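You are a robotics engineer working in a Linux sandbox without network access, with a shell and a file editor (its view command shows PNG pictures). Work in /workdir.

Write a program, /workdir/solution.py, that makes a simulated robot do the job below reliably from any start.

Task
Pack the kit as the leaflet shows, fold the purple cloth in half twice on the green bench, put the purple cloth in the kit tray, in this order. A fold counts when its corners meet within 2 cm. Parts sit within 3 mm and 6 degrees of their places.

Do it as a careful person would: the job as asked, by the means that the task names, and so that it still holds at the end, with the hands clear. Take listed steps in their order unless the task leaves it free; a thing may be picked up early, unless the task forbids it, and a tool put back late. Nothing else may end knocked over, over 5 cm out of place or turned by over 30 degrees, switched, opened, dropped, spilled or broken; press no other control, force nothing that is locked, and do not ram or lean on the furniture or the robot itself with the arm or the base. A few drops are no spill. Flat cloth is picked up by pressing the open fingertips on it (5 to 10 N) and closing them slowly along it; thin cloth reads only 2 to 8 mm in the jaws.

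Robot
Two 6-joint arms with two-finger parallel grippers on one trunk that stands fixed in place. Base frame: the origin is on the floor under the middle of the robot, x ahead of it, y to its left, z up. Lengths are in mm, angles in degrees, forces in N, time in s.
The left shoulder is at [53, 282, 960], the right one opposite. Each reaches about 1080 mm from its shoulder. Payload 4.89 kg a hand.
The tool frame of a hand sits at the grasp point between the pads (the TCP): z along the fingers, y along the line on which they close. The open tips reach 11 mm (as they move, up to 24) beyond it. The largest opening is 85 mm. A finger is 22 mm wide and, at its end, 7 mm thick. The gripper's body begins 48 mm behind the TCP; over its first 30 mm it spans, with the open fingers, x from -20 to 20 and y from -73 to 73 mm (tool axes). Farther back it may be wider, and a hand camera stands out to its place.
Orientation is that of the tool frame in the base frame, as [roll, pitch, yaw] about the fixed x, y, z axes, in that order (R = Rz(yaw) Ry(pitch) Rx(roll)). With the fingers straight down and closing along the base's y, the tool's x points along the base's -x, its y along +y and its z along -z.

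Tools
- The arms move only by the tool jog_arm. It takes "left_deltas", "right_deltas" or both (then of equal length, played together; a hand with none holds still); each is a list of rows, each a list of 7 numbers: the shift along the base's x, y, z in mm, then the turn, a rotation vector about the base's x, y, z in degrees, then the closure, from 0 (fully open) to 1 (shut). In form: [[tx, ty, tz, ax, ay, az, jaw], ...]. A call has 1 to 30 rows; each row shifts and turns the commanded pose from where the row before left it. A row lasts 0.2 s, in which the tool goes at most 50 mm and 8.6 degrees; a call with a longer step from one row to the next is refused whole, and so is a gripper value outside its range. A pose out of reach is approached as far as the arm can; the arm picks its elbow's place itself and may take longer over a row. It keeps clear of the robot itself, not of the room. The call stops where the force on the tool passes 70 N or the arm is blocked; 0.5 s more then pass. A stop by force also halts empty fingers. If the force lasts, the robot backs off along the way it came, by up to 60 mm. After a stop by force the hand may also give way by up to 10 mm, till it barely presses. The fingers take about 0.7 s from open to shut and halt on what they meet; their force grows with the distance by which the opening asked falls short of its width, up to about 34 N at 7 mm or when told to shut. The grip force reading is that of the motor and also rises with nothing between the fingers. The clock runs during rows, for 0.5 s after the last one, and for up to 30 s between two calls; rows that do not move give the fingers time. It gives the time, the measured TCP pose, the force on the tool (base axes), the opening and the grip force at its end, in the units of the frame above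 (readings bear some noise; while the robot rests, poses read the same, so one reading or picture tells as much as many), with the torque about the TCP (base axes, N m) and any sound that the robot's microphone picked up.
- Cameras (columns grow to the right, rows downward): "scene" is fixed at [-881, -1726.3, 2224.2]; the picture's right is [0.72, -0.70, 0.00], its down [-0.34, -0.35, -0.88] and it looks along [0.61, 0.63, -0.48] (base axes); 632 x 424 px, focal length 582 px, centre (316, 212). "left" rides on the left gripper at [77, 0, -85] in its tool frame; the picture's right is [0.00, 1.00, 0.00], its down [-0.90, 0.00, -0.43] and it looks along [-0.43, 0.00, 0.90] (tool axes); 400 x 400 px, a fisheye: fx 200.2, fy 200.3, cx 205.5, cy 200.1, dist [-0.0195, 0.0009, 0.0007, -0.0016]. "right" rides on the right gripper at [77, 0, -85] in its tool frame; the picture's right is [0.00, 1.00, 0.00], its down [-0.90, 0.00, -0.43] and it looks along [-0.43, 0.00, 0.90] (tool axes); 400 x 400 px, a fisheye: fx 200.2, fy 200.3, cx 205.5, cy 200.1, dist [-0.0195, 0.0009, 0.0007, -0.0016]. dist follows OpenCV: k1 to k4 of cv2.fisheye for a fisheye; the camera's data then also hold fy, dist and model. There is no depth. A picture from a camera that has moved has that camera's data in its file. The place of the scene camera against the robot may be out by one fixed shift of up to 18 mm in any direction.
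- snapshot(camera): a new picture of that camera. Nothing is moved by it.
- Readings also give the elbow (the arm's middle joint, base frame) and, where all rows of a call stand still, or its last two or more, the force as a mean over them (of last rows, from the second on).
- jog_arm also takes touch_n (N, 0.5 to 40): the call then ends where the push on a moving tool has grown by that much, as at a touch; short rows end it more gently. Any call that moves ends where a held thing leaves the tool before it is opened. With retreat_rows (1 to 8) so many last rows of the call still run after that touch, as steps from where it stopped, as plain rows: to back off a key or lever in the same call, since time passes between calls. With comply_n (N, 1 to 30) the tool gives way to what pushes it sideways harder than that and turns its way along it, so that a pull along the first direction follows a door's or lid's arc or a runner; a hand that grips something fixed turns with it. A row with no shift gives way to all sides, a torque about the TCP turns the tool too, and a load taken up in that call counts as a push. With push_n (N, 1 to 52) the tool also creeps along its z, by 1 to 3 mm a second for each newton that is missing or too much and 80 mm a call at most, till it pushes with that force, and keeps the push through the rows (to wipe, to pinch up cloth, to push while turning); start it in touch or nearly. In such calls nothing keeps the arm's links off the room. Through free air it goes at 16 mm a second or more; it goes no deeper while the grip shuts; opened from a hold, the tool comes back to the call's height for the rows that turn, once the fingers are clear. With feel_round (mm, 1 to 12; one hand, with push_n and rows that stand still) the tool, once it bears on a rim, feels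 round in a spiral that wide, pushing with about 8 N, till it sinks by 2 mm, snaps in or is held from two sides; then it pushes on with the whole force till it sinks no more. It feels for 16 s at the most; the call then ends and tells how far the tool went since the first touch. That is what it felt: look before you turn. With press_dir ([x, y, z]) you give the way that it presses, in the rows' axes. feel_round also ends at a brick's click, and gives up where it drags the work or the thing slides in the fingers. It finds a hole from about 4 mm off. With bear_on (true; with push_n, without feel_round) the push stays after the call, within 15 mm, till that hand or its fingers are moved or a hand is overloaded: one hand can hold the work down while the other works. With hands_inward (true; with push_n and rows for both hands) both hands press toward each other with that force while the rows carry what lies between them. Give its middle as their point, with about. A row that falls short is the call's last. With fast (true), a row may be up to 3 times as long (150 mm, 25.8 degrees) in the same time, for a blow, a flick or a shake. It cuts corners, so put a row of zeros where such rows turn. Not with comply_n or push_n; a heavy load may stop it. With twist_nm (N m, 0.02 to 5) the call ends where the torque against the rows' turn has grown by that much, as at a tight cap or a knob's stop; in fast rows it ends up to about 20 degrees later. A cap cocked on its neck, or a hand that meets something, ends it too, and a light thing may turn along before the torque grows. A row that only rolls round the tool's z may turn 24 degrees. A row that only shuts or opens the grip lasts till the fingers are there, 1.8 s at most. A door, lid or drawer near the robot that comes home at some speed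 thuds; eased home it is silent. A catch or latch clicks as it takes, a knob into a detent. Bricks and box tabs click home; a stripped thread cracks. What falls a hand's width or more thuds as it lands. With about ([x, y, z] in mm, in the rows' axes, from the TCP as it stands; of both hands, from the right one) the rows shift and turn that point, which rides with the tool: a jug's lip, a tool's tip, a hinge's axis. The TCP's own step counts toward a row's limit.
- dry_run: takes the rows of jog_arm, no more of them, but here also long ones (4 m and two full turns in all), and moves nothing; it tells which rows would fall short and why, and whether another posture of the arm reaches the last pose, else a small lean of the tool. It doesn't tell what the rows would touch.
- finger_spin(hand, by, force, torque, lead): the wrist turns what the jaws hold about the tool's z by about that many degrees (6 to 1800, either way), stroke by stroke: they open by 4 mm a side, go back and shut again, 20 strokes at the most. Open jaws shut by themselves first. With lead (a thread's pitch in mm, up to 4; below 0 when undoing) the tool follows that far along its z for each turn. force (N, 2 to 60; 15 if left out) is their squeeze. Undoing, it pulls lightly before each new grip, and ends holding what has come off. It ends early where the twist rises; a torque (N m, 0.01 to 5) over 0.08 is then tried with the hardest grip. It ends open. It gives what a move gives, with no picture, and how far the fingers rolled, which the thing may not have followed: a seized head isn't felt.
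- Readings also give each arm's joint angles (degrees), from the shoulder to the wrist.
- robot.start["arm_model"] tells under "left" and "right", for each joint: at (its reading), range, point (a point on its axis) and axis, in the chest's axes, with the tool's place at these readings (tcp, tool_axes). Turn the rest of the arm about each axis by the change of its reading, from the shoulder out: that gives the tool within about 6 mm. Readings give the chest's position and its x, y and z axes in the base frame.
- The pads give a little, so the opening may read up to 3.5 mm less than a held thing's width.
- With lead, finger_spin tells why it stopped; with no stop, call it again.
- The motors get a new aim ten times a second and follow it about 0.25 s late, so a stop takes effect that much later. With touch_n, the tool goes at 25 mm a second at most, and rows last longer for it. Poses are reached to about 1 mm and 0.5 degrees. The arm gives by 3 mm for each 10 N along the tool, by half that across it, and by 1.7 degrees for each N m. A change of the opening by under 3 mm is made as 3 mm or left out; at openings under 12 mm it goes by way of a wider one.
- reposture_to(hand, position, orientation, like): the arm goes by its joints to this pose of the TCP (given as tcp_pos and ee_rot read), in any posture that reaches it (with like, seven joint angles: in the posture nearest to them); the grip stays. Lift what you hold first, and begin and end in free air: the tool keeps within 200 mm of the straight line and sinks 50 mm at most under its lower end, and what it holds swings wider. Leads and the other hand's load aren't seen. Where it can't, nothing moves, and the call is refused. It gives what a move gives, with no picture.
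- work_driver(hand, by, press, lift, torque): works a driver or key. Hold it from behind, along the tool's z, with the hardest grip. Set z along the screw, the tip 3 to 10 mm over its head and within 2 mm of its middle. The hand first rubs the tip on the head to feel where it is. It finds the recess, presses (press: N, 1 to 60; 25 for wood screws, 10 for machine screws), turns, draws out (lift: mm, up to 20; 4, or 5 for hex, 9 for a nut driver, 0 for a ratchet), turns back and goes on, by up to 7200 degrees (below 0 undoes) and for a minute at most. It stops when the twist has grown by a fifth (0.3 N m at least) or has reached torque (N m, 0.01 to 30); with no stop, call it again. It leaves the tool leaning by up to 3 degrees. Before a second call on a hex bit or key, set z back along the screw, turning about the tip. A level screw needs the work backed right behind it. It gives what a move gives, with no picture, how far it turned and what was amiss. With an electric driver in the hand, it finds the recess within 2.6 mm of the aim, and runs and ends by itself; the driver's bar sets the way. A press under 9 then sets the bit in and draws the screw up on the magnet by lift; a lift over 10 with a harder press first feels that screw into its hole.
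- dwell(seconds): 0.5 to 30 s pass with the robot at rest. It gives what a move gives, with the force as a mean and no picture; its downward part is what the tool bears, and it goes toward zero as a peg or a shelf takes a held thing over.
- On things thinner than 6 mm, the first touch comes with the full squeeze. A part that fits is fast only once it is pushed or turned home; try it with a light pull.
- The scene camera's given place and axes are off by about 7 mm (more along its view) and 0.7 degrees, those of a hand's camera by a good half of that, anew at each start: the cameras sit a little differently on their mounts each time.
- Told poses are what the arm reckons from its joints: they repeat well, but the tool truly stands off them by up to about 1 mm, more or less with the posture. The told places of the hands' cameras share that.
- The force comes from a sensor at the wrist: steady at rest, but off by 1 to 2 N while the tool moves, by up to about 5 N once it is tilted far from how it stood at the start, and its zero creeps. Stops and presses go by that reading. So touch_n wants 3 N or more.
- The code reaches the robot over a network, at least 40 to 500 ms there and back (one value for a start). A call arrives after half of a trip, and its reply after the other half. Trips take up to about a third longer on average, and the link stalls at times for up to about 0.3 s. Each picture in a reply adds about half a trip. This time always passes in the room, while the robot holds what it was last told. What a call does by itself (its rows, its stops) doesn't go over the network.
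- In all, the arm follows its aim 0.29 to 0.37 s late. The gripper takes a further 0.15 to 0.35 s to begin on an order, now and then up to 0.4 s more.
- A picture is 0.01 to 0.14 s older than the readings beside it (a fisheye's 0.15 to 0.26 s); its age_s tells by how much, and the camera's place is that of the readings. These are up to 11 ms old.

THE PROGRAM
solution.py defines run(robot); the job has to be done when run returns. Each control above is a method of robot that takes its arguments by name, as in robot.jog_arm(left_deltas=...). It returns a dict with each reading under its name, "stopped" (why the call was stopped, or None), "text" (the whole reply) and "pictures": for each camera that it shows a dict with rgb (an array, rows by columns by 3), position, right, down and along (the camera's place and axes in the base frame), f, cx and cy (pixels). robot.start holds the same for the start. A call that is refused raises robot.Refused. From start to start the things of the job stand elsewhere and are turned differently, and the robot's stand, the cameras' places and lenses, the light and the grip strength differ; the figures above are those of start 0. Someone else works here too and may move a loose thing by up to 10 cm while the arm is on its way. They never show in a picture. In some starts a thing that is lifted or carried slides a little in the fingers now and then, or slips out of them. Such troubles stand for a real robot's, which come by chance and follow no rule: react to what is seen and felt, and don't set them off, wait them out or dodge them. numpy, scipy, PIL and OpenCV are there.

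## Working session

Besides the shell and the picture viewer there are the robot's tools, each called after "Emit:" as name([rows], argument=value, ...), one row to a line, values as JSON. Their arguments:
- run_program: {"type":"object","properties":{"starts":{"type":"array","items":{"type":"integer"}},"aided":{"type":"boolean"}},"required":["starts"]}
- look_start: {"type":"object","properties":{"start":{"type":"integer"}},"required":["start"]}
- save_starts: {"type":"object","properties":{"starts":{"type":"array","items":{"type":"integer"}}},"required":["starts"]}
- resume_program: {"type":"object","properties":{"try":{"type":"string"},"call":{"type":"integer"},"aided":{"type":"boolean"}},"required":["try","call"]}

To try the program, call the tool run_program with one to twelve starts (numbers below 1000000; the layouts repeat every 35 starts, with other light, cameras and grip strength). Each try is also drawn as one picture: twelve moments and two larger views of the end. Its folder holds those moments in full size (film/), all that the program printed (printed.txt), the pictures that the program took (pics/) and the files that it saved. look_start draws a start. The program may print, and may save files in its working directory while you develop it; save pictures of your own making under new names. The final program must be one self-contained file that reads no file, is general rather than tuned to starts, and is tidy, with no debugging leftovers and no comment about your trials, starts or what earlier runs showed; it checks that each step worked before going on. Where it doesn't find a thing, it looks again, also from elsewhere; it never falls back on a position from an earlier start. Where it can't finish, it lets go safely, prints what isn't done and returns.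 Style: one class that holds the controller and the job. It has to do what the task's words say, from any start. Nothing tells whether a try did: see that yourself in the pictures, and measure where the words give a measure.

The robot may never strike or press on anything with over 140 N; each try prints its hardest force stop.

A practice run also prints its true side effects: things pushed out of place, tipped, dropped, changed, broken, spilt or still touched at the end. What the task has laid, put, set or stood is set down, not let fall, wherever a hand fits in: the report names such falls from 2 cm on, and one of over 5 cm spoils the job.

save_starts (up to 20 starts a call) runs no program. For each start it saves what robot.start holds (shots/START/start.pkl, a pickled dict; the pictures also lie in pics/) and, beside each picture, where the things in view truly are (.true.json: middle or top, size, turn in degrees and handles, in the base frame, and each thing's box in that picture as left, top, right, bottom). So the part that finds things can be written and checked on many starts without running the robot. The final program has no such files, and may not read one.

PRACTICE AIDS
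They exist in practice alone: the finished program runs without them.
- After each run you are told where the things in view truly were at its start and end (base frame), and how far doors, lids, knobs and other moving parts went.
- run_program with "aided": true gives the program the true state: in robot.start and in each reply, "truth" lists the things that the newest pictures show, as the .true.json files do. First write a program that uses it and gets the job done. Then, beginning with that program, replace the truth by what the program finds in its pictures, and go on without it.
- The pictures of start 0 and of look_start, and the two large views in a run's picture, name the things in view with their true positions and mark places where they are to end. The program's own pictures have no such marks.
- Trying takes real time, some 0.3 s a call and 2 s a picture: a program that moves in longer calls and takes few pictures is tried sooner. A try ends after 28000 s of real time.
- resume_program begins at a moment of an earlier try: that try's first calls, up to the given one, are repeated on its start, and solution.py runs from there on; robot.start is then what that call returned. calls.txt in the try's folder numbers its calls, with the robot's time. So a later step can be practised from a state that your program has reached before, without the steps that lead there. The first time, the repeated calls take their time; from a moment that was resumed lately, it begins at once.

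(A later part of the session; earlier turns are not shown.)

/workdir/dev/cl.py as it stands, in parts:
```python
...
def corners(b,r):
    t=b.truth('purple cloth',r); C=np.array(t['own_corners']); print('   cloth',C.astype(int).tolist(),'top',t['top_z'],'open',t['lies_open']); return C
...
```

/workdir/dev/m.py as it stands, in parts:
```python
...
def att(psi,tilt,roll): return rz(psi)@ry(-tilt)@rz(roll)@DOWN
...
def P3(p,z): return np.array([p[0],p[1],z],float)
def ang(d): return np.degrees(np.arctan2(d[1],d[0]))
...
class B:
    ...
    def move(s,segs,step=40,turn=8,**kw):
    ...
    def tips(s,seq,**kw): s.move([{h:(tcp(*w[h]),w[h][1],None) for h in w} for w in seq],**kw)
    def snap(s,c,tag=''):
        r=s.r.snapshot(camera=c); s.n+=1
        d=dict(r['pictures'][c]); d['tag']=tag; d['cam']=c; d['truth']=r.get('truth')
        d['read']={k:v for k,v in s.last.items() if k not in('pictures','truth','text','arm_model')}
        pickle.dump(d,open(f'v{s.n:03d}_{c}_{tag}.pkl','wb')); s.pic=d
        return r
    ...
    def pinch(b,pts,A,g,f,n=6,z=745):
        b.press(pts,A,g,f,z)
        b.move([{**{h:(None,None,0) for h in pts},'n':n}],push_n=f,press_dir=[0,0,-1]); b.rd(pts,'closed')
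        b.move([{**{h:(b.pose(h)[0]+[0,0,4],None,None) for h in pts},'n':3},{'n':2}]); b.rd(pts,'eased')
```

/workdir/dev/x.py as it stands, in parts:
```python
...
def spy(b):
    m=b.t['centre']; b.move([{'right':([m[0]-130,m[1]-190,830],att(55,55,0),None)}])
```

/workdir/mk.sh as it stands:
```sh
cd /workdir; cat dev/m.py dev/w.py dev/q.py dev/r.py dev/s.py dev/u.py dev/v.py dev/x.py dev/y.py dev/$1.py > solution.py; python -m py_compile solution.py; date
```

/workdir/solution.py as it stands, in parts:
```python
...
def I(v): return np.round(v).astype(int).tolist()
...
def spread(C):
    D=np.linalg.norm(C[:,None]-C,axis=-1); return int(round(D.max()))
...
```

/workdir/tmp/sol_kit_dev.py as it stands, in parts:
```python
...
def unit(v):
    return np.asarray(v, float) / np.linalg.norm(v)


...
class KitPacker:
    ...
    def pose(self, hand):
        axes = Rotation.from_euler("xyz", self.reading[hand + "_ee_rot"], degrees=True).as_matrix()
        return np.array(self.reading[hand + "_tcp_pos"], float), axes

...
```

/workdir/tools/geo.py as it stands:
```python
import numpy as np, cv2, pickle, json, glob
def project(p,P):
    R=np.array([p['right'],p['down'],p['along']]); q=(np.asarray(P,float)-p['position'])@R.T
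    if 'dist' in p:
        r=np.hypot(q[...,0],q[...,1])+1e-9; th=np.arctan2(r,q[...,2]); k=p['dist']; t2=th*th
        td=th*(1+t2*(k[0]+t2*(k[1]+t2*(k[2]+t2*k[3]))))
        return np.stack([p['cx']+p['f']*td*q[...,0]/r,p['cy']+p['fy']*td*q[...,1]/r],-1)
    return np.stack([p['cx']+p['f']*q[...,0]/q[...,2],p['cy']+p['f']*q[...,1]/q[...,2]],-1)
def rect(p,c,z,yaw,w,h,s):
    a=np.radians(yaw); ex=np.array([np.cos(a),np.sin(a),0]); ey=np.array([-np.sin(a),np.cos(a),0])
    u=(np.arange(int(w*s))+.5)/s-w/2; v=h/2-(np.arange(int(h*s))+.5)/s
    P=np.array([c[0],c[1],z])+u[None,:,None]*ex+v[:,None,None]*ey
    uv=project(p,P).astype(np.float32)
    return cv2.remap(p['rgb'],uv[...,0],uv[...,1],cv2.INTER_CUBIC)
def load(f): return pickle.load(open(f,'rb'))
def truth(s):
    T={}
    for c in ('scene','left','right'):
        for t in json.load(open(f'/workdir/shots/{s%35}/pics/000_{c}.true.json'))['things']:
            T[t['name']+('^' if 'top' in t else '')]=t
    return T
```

```bash
cd /workdir; python tools/vw6.py 040 21,22,10,6 240 left_f2 right_tip left_hang3 left_laid3 left_f3; grep -n "" runs/040_start21/calls.txt | sed -n 44,56p | cut -d: -f2 | tr '\n' ';'
```

```text
44 112.4 s jog_arm;45 112.6 s snapshot;46 117.7 s jog_arm;47 119.2 s jog_arm;48 122.1 s jog_arm;49 129.0 s jog_arm;50 130.7 s jog_arm;51 133.8 s jog_arm;52 140.6 s jog_arm;53 142.6 s jog_arm;54 143.9 s dwell;55 144.3 s snapshot;56 146.2 s jog_arm;
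```

View /workdir/tmp/a.png

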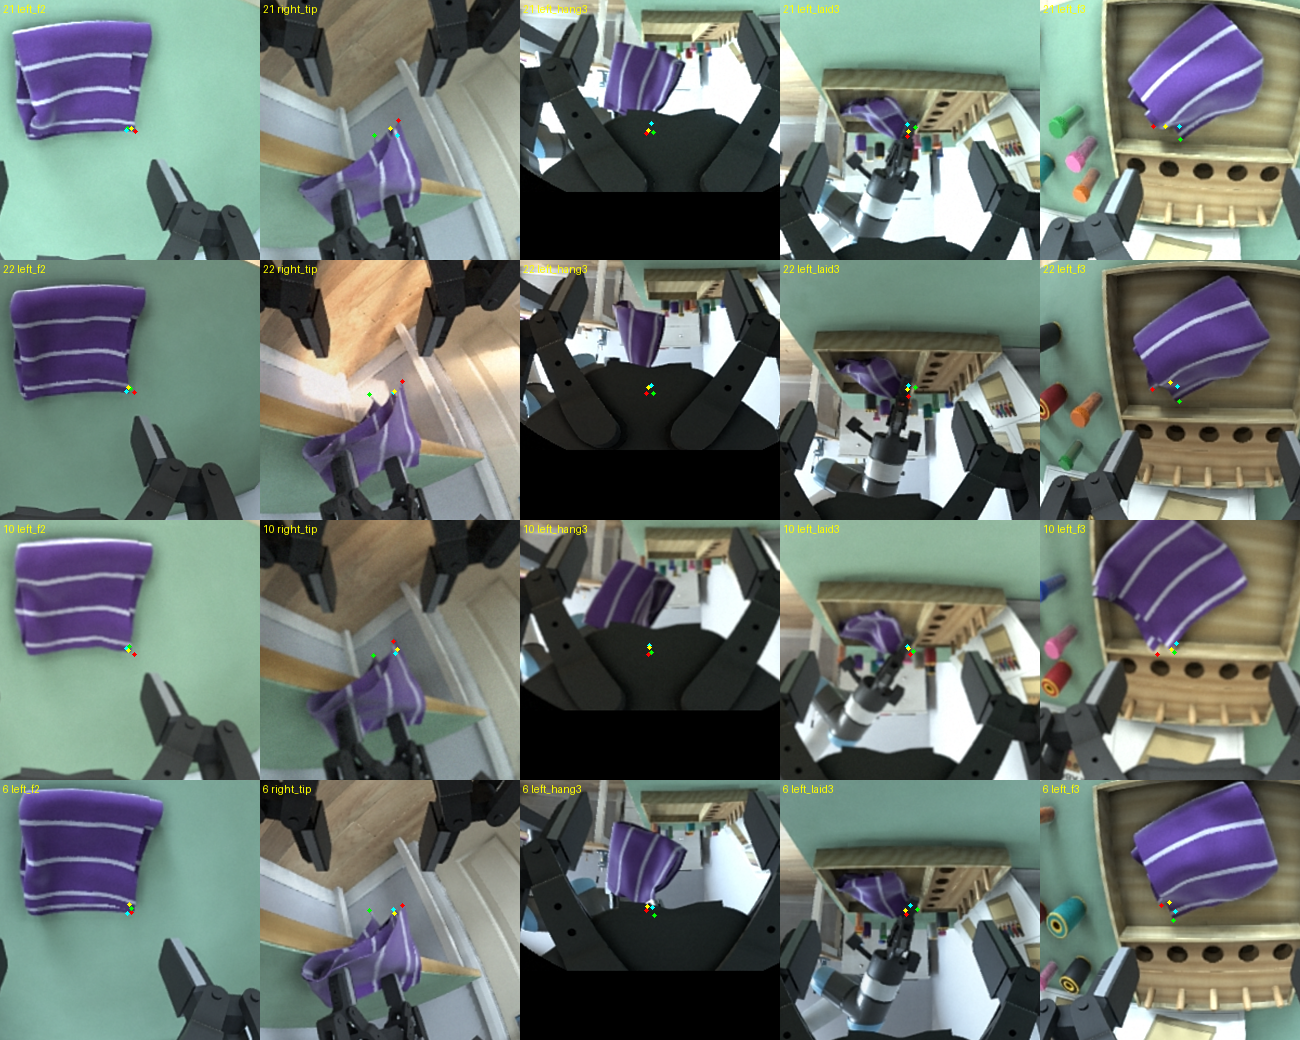

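```bash
cd /workdir && cat > dev/z.py <<'E'
import os,json
def variant():
    for f in sorted(os.listdir('/workdir/tmp/q')):
        try: os.rename('/workdir/tmp/q/'+f,'/workdir/tmp/qd/'+f)
        except OSError as e: print(e); continue
        return json.load(open('/workdir/tmp/qd/'+f))
def prd(b,tag,D):
    C=corners(b,'left',tag); M=C-C.mean(0); T=np.array([-D[1],D[0]]); z=I(C[:,2]-741)
    print('  ',tag,spread(C),'D',I(M[:,:2]@D),'T',I(M[:,:2]@T),*(['z',z] if max(z)>5 or min(z)<-2 else []),b.t['lies_open']); return C
def straddle(b,C,s,g=85,f=8,lean=0,rel='press',n=12):
    mid=np.array(b.t['centre'][:2]); k=C[:,:2].mean(0); D=unit(k-mid); p=k-D*s; A=att(ang(D),0,0); print('   straddle',s,g,f,lean,rel); prd(b,'was',D)
    b.pinch({L:p},{L:A},g,f,n=n,z=746); print('   gap',b.last['left_finger_gap'],end=''); prd(b,'got',D); b.snap('right','got')
    Lh=184-s; A2=att(ang(D),-lean,0)
    b.tips([{L:(P3(p-D*15,790),A)},{L:(P3(p-D*Lh*.8,765+Lh),A2)}],step=12); C=prd(b,'hang',D); b.snap('right','hang')
    b.tips([{L:(P3(p-D*Lh*.8,745+Lh-15),A2)},{L:(P3(p-D*Lh*.45,745+Lh*.62),A2)},{L:(P3(p-D*5,775),A)},{L:(P3(p+D*10,752),A)}],step=10); b.snap('right','down')
    if rel=='press':
        b.move([{L:(None,None,None),'n':5}],push_n=4,press_dir=[0,0,-1]); b.move([{L:(None,None,g),'n':10}],push_n=4,press_dir=[0,0,-1])
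    else: b.move([{L:(None,None,50),'n':6}])
    q=b.pose(L)[0]; b.move([{L:(q+[0,0,45],None,None)},{L:(P3(mid+[30,0],880),att(0,0,0),85)}],step=20); return prd(b,'f3',D)
E
cat > dev/c31.py <<'E'
def run(robot):
    b=B(robot); V=variant(); C=corners(b,L,'f2'); spy(b)
    for v in V:
        C=straddle(b,C,*v)
        if spread(C)>32: break
E
sed -i 's#dev/y.py#dev/y.py dev/z.py#' mk.sh; sh mk.sh c31; mkdir -p tmp/q tmp/qd; chmod 777 tmp/q tmp/qd
cat > tools/q.py <<'E'
import sys,json,time
for i,a in enumerate(sys.argv[1:]): json.dump(eval(a),open(f'/workdir/tmp/q/{int(time.time())}_{i:02d}.json','w'))
E
python tools/q.py "[(24,),(24,85,8,0,'free')]" "[(32,),(32,85,8,30,'free')]" "[(42,),(42,85,8,0,'free')]" "[(28,85,16),(20,70,16)]"
```

```text
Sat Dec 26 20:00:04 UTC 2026
```

Emit:
resume_program(try="040_start21", call=45, aided=true)

```text
start 21: the program ran to its end; ended at 188 s after 33 calls; force stops 0; side effects: none; picture: runs/041_start21/film.png
truly, at the start (base frame, mm): kit tray middle [772.0, 56.0, 769.0], turned -94.0 degrees; short black spool middle [687.0, -272.0, 766.0], turned 71.0 degrees; short red spool middle [807.0, -346.0, 766.0], turned 11.0 degrees; short teal spool middle [834.0, -208.0, 766.0], turned 9.0 degrees; short purple spool middle [638.0, -180.0, 766.0], turned 80.0 degrees; short white spool middle [645.0, -344.0, 766.0], turned -116.0 degrees; yellow bead tube middle [753.0, -266.0, 768.0], turned -42.0 degrees; pink bead tube middle [795.0, -103.0, 768.0], turned -164.0 degrees; blue bead tube middle [888.0, -270.0, 768.0], turned 97.0 degrees; orange bead tube middle [848.0, -114.0, 768.0], turned 116.0 degrees; green bead tube middle [749.0, -113.0, 768.0], turned 20.0 degrees; purple cloth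 middle [789.0, 372.0, 741.0], its own corners [[635.0, 491.0, 741.0], [666.0, 233.0, 741.0], [929.0, 259.0, 741.0], [898.0, 516.0, 741.0]], 100% lying open; green bench top [875.0, 260.0, 740.0], turned -90.0 degrees; kit tray top [713.0, 61.0, 745.0], turned -94.0 degrees
truly, at the end (base frame, mm): kit tray middle [772.0, 56.0, 769.0], turned -94.0 degrees; short black spool middle [687.0, -272.0, 766.0], turned 71.0 degrees; short red spool middle [807.0, -346.0, 766.0], turned 11.0 degrees; short teal spool middle [834.0, -208.0, 766.0], turned 9.0 degrees; yellow bead tube middle [753.0, -266.0, 768.0], turned -42.0 degrees; pink bead tube middle [795.0, -103.0, 768.0], turned -164.0 degrees; orange bead tube middle [848.0, -114.0, 768.0], turned 116.0 degrees; green bead tube middle [749.0, -113.0, 768.0], turned 20.0 degrees; purple cloth middle [743.0, 381.0, 751.0], its own corners [[809.0, 451.0, 744.0], [799.0, 425.0, 741.0], [797.0, 431.0, 745.0], [806.0, 437.0, 741.0]], 25% lying open; green bench top [875.0, 260.0, 740.0], turned -90.0 degrees; kit tray top [713.0, 61.0, 745.0], turned -94.0 degrees
   straddle 24 85 8 0 press
   was 12 D [7, -4, -3, 0] T [3, -1, -4, 2] 0.28
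   gap 3.9   got 30 D [15, -10, -6, 1] T [-4, 2, 0, 1] z [16, 0, 5, 8] 0.22
   hang 30 D [14, -10, -5, 1] T [-3, 2, 0, 1] z [200, 184, 189, 193] 0.15
   f3 27 D [14, -10, -7, 3] T [9, -4, -2, -3] 0.26
   straddle 24 85 8 0 free
   was 27 D [13, -10, -7, 4] T [9, -5, -2, -2] 0.26
   gap 4.3   got 28 D [16, -10, -8, 2] T [0, 1, 0, -1] z [6, -1, 2, -1] 0.22
   hang 28 D [17, -11, -7, 1] T [0, 1, 0, -1] z [191, 184, 187, 182] 0.16
   f3 28 D [15, -10, -8, 3] T [6, -5, 0, -2] 0.25
```

```bash
cd /workdir; ls; wc -l src/* dev/*; cat mk.sh build.sh; ls tmp/q; ls runs | tail -20
```

```text
__pycache__
build.sh
dev
mk.sh
pics
runs
shots
solution.py
src
start0
tmp
tools
    41 src/dbg.py
   114 src/p0_head.py
    82 src/p1_move.py
   136 src/p2_see.py
    66 src/p3_plan.py
   255 src/p4_survey.py
   125 src/p5_kit.py
     6 src/p9_run.py
    89 dev/base.py
    24 dev/c1.py
     9 dev/c10.py
     6 dev/c11.py
    11 dev/c12.py
    51 dev/c13.py
    14 dev/c14.py
    11 dev/c15.py
    16 dev/c16.py
    11 dev/c17.py
     5 dev/c18.py
     5 dev/c19.py
    27 dev/c2.py
     6 dev/c20.py
    10 dev/c21.py
     7 dev/c22.py
     4 dev/c23.py
     4 dev/c24.py
     5 dev/c25.py
     5 dev/c26.py
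     5 dev/c27.py
    10 dev/c28.py
     6 dev/c29.py
    18 dev/c3.py
     6 dev/c30.py
     5 dev/c31.py
    22 dev/c4.py
    29 dev/c5.py
    50 dev/c6.py
    21 dev/c7.py
    11 dev/c8.py
    50 dev/c9.py
    25 dev/cl.py
    17 dev/e1.py
    19 dev/e2.py
    63 dev/f1.py
    70 dev/m.py
    11 dev/pn.py
   108 dev/q.py
    56 dev/r.py
    27 dev/s.py
    12 dev/s1.py
    24 dev/t.py
    18 dev/u.py
    39 dev/v.py
    20 dev/w.py
    47 dev/x.py
    37 dev/y.py
    19 dev/z.py
  1990 total
cd /workdir; cat dev/m.py dev/w.py dev/q.py dev/r.py dev/s.py dev/u.py dev/v.py dev/x.py dev/y.py dev/z.py dev/$1.py > solution.py; python -m py_compile solution.py; date
#!/bin/bash
cd /workdir; cat src/p[0-9]*.py > solution.py; for f in "$@"; do cat $f >> solution.py; done; python -m py_compile solution.py && wc -l solution.py
1798315204_01.json
1798315204_02.json
1798315204_03.json
038_start5
038_start6
038_start7
039_start1
039_start10
039_start14
039_start19
039_start21
039_start22
039_start25
039_start6
040_start1
040_start10
040_start14
040_start19
040_start21
040_start22
040_start25
040_start6
041_start21
```

```bash
cd /workdir; cat src/p0_head.py src/p1_move.py src/p2_see.py
```

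```text
"""Packs the sewing kit as its leaflet shows, folds the cloth twice and lays it in the tray."""
from dataclasses import dataclass
from itertools import combinations

import cv2
import numpy as np
from scipy import ndimage
from scipy.optimize import least_squares, linear_sum_assignment
from scipy.spatial.transform import Rotation

HANDS = ("left", "right")
UP = np.array([0.0, 0.0, 1.0])
CAMERA = np.array([77.0, 0.0, -85.0])       # a hand's camera in its tool frame

# Sizes of the things, in mm. In the tray's frame u runs along the rack, to the right as the
# leaflet draws it, and v from the cloth's compartment toward the rack.
BENCH = 740.0
TRAY_HALF = np.array([112.0, 145.0])
TRAY_RIM, RACK_TOP, PEG_TOP, TRAY_FLOOR = BENCH + 38, BENCH + 24, BENCH + 58, BENCH + 5
HOLE_RADIUS = 11.75
SLOTS_U = 42.0 * np.arange(-2, 3)
COMPARTMENT_V, COMPARTMENT_HALF = -59.0, np.array([106.0, 80.0])
KINDS = {
    "spool": dict(radius=17.0, height=52.0, row_v=111.5, bite=8.0, seat=RACK_TOP),
    "tube": dict(radius=12.0, height=56.0, row_v=50.0, bite=5.0, seat=TRAY_FLOOR),
}
LEAFLET_LEAN = 28.0
CARRY = BENCH + 86      # the level of a carried part's foot: over everything on the bench
PAD_SPOTS = ((0, 7), (0, 13), (4, 17))      # where on a pad to take a part: across it, along it
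JAW_PLAY = 3.0          # between each open finger and a part


class Failure(Exception):
    """A step could not be done."""


@dataclass
class View:
    """A hand camera's picture, with the place and the axes (as rows) that it was taken from."""
    rgb: np.ndarray
    origin: np.ndarray
    axes: np.ndarray
    lens: dict


@dataclass(eq=False)
class Part:
    """A spool or a tube: where it stands, on which level, and the slot that it belongs in."""
    kind: str
    colour: np.ndarray
    xy: np.ndarray
    foot: float = BENCH
    slot: int = -1
    seated: bool = False

    @property
    def radius(self):
        return KINDS[self.kind]["radius"]

    @property
    def height(self):
        return KINDS[self.kind]["height"]

    @property
    def top(self):
        return self.foot + self.height


def unit(v):
    return np.asarray(v, float) / np.linalg.norm(v)


def at(xy, z):
    """Points of the plan, raised to the height z."""
    xy = np.asarray(xy, float)[..., :2]
    return np.concatenate([xy, np.broadcast_to(z, xy.shape[:-1])[..., None]], -1)


def heading(degrees):
    a = np.radians(degrees)
    return np.stack([np.cos(a), np.sin(a)], -1)


def bearing(v):
    return float(np.degrees(np.arctan2(v[1], v[0])))


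def turn(axis, degrees):
    return Rotation.from_rotvec(np.asarray(axis, float) * degrees, degrees=True).as_matrix()


def attitude(toward, lean, flipped=False):
    """Tool axes for fingers that lean toward a bearing and close across it.

    The camera is below the leaning hand, or on top of it when flipped.
    """
    down = np.diag([1.0, -1.0, -1.0]) if flipped else np.diag([-1.0, 1.0, -1.0])
    return turn(UP, toward) @ turn([0, -1, 0], lean) @ down


def chroma(rgb):
    """Red and blue against green, as log ratios: the colour apart from the light's strength."""
    log = np.log(np.maximum(rgb, 0) + 10.0)
    return log[..., [0, 2]] - log[..., 1:2]


def warmth(rgb):
    return chroma(rgb) @ np.float32([1, -1])


def yellowness(rgb):
    return np.maximum(np.minimum(rgb[..., 0], rgb[..., 1]) - rgb[..., 2], 0)


class KitPacker:
    """The controller of the two arms and the job that they do."""

    def __init__(self, robot):
        self.robot = robot
        self.reading = robot.start
        self.gap = {hand: 85.0 for hand in HANDS}
        self.mount = {hand: np.zeros(6) for hand in HANDS}
        self.parts = []
        self.tray_middle = self.tray_axes = self.leaflet_foot = None

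    # ------------------------------------------------------------------ moving

    def pose(self, hand):
        axes = Rotation.from_euler("xyz", self.reading[hand + "_ee_rot"], degrees=True).as_matrix()
        return np.array(self.reading[hand + "_tcp_pos"], float), axes

    def play(self, *legs, step=45.0, twist=8.0, **options):
        """Moves through the legs and tells whether the hands got to the end of them.

        A leg maps hands to (position, axes, gap), where None keeps what is; under "rows" it may
        name the least number of rows that it lasts.
        """
        hands = [hand for hand in HANDS if any(hand in leg for leg in legs)]
        now = {hand: (*self.pose(hand), self.gap[hand]) for hand in hands}
        rows = {hand: [] for hand in hands}
        for leg in legs:
            count, changes = leg.get("rows", 1), {}
            for hand in hands:
                old = now[hand]
                new = now[hand] = [o if n is None else n for o, n in zip(old, leg.get(hand, old))]
                shift = np.asarray(new[0], float) - old[0]
                swing = Rotation.from_matrix(new[1] @ old[1].T).as_rotvec(degrees=True)
                count = int(np.ceil(max(count, np.linalg.norm(shift) / step, np.linalg.norm(swing) / twist)))
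                changes[hand] = np.r_[shift, swing], old[2], new[2]
            for hand, (change, old_gap, new_gap) in changes.items():
                for gap in np.linspace(old_gap, new_gap, count + 1)[1:]:
                    rows[hand].append([*(change / count).tolist(), float(np.clip(1 - gap / 85, 0, 1))])
        for hand in hands:
            self.gap[hand] = now[hand][2]
        for first in range(0, len(rows[hands[0]]), 30):
            deltas = {hand + "_deltas": rows[hand][first:first + 30] for hand in hands}
            self.reading = self.robot.jog_arm(**deltas, **options)
            if self.reading["stopped"] or any("out of reach" in key for key in self.reading):
                return False
        return True

    def go(self, hand, position=None, axes=None, gap=None, rows=1, **options):
        return self.play({hand: (position, axes, gap), "rows": rows}, **options)

    def settle(self, hand, position, axes):
        """Takes out what is left of a move's error."""
        for _ in range(3):
            here, turned = self.pose(hand)
            if (np.linalg.norm(here - position) < 0.3
                    and Rotation.from_matrix(turned @ axes.T).magnitude() < np.radians(0.2)):
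                break
            self.go(hand, position, axes, rows=2)

    def look(self, hand):
        self.reading = self.robot.dwell(seconds=0.5)        # a picture lags, so come to rest first
        return self.as_view(hand, self.robot.snapshot(camera=hand)["pictures"][hand])

    def look_from(self, hand, place, axes):
        """Brings the hand's camera to a place, or as near to it as the arm gets, and looks."""
        self.go(hand, np.asarray(place, float) - axes @ CAMERA, axes)
        return self.look(hand)

    @staticmethod
    def in_reach(hand, position, axes):
        """Whether the arm gets to the pose without being stretched out or wound up at the wrist."""
        side = 1 if hand == "left" else -1
        wrist = position - 241.8 * axes[:, 2] - [60, 420 * side, 960]
        across = np.hypot(*wrist[:2])
        if across < 250:
            return False
        forward = at(heading(bearing(wrist) + side * np.degrees(np.arcsin(133.7 / across))), 0)
        link = unit(np.cross(axes[:, 2], np.cross(UP, forward)))
        forearm = wrist - 100 * link
        roll = np.degrees(np.arctan2(axes[:, 1] @ link, -axes[:, 0] @ link))
        return bool(np.hypot(forearm @ forward, forearm[2]) < 803 and -120 < roll < 170)

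    # ------------------------------------------------------------------ seeing

    def as_view(self, hand, picture):
        """The picture with the camera's place corrected by the mount's measured error."""
        axes = np.array([picture[k] for k in ("right", "down", "along")], float)
        origin, axes = self.remount(np.array(picture["position"], float), axes, self.mount[hand])
        return View(np.asarray(picture["rgb"], np.float32), origin, axes, picture)

    @staticmethod
    def remount(origin, axes, error):
        return origin + error[:3] @ axes, turn(error[3:], 1) @ axes

    @staticmethod
    def sample(view, points):
        """The colours in which a two-dimensional array of points in the room appears."""
        q = (points - view.origin) @ view.axes.T
        off_axis = np.hypot(q[..., 0], q[..., 1]) + 1e-9
        angle = np.arctan2(off_axis, q[..., 2])
        lens = view.lens
        spread = angle * np.polyval([*lens["dist"][::-1], 1.0], angle ** 2) / off_axis
        cols = (lens["cx"] + lens["f"] * spread * q[..., 0]).astype(np.float32)
        rows = (lens["cy"] + lens["fy"] * spread * q[..., 1]).astype(np.float32)
        return cv2.remap(view.rgb, cols, rows, cv2.INTER_CUBIC)

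    def plan_view(self, view, z, middle, half, step=1.0):
        """The picture laid out on the level z, and the x and y of each of its pixels."""
        span = np.arange(-half, half + step, step)
        grid = np.stack(np.meshgrid(span, span, indexing="ij"), -1) + middle[:2]
        return self.sample(view, at(grid, z)), grid

    @staticmethod
    def ring_mean(image, inner, outer):
        span = np.arange(-int(outer) - 1, int(outer) + 2)
        r = np.hypot(span[:, None], span)
        kernel = np.clip(np.minimum(r - inner, outer - r) + 0.5, 0, 1).astype(np.float32)
        return cv2.filter2D(image, -1, kernel / kernel.sum())

    @staticmethod
    def peaks(score, least, grid, most=14):
        found = np.argwhere((score == ndimage.maximum_filter(score, 21)) & (score > least))
        found = found[np.argsort(-score[tuple(found.T)])][:most]
        return [grid[tuple(k)] for k in found]

    def ring_colour(self, view, xy, z, radii):
        points = xy + np.asarray(radii, float)[:, None, None] * heading(np.arange(0, 360, 15))
        return np.median(self.sample(view, at(points, z)).reshape(-1, 3), 0)

    def fit_circle(self, view, kind, xy, z):
        """The middle of a hole or of a part's top near xy, from its edges; None if there is none."""
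        xy = np.array(xy[:2], float)
        start = xy.copy()
        offsets = np.arange(-6, 6.01, 0.25)
        edges = {"hole": [(HOLE_RADIUS, 1)], "tube": [(11.8, 1)], "spool": [(8.9, -1), (14.0, 1)]}[kind]
        faint = {"hole": 0.1, "tube": 2.0, "spool": 0.4}[kind]
        for window in (4.0, 2.5, 1.5, 1.2):
            spokes = heading(np.arange(0, 360, 7.5))
            if kind == "tube":      # toward the camera the cap's side hides the edge of its top
                away = (xy - view.origin[:2]) / (view.origin[2] - z)
                spokes = spokes[spokes @ away > -0.03]
                own = self.ring_colour(view, xy, z, [2, 4, 6])
            misses, strengths = [], []
            for radius, sign in edges:
                rgb = self.sample(view, at(xy + spokes[:, None] * (radius + offsets)[:, None], z))
                if kind == "tube":
                    level = np.linalg.norm(rgb - own, axis=-1)
                    level += 60 * np.linalg.norm(chroma(rgb) - chroma(own), axis=-1)
                else:
                    level = yellowness(rgb) if kind == "spool" else np.sqrt(np.maximum(rgb.sum(-1), 1))
                slope = np.maximum(sign * ndimage.gaussian_filter1d(level, 1.5, order=1), 0)
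                weight = (slope * np.exp(-0.5 * (offsets / window) ** 2)) ** 4 + 1e-12
                misses.append(weight @ offsets / weight.sum(1))
                strengths.append(weight.max(1) ** 0.25)
            misses, strengths = np.concatenate(misses), np.concatenate(strengths)
            terms = np.c_[np.tile(spokes, (len(edges), 1)), np.repeat(np.eye(len(edges)), len(spokes), 0)]
            clear = np.minimum(strengths / min(np.median(strengths), 3 * faint), 1)
            weight = clear
            for _ in range(6):
                normal = terms.T @ (terms * weight[:, None]) + np.diag([0.1, 0.1] + [4.0] * len(edges))
                fit = np.linalg.solve(normal, terms.T @ (weight * misses))
                left = misses - terms @ fit
                weight = clear / (1 + (left / 0.4) ** 2)
            xy += fit[:2]
        on_circle = np.mean((np.abs(left) < 0.7) & (clear > 0.3))
        self.dbg = (on_circle, fit[2:], np.median(strengths))
        if (on_circle < 0.65 or np.abs(fit[2:]).max() > 1.3 or np.median(strengths) < faint
                or np.linalg.norm(xy - start) > 9):
            return None
        return xy

    def find_holes(self, view, middle, half):
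        image, grid = self.plan_view(view, RACK_TOP, middle, half)
        light = np.log(np.maximum(image.mean(-1), 0) + 10)
        around = self.ring_mean(light, 13.5, 16.5)
        uneven = np.sqrt(np.maximum(self.ring_mean(light ** 2, 13.5, 16.5) - around ** 2, 0))
        score = around - self.ring_mean(light, -1, 10) - 1.5 * uneven
        fits = [self.fit_circle(view, "hole", xy, RACK_TOP) for xy in self.peaks(score, 0.25, grid)]
        return [xy for xy in fits if xy is not None]

    def find_tops(self, view, kind, foot, middle, half):
        """The parts of one kind that stand upright on the level foot, as (xy, colour)."""
        z = foot + KINDS[kind]["height"]
        image, grid = self.plan_view(view, z, middle, half)
        if kind == "spool":
            span = np.arange(-16, 17)
            r = np.hypot(span[:, None], span)
            rings = np.exp(-0.5 * ((r - 7.3) / 1.8) ** 2) + 0.7 * np.exp(-0.5 * ((r - 15.2) / 1.5) ** 2)
            rings = np.where(r < 16.5, rings - rings[r < 16.5].mean(), 0).astype(np.float32)
            yellow = yellowness(image)
            spread = self.ring_mean(yellow ** 2, -1, 16.5) - self.ring_mean(yellow, -1, 16.5) ** 2
            score = cv2.filter2D(yellow, -1, rings / np.sqrt((rings ** 2).sum() * (r < 16.5).sum()))
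            guesses = self.peaks(score / np.sqrt(np.maximum(spread, 0) + 9), 0.35, grid)
        else:
            tint = chroma(image)
            inside = self.ring_mean(tint, -1, 9.5)
            uneven = np.sqrt(np.maximum(self.ring_mean(tint ** 2, -1, 9.5) - inside ** 2, 0).sum(-1))
            contrast = np.linalg.norm(inside - self.ring_mean(tint, 13, 17), axis=-1)
            guesses = self.peaks(contrast - 1.5 * uneven, 0.12, grid, 24)
        tops = []
        for guess in guesses:
            xy = self.fit_circle(view, kind, guess, z)
            if xy is None or any(np.linalg.norm(xy - other) < 15 for other, _ in tops):
                continue
            colour = self.top_colour(view, kind, xy, z)
            if colour is not None:
                tops.append((xy, colour))
        return tops

    def top_colour(self, view, kind, xy, z):
        """The tint of a part's top and, for a spool, its lightness against its own yellow ring."""
        if kind == "tube":
            rgb = self.ring_colour(view, xy, z, [2, 5, 8])
            return np.r_[chroma(rgb), 0.0] if np.linalg.norm(chroma(rgb)) > 0.45 else None
        rgb = self.ring_colour(view, xy, z, [11, 12])
        ring = self.ring_colour(view, xy, z, [7, 8])
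        return np.r_[chroma(rgb), np.log((rgb.mean() + 10) / (ring.mean() + 10))]
```

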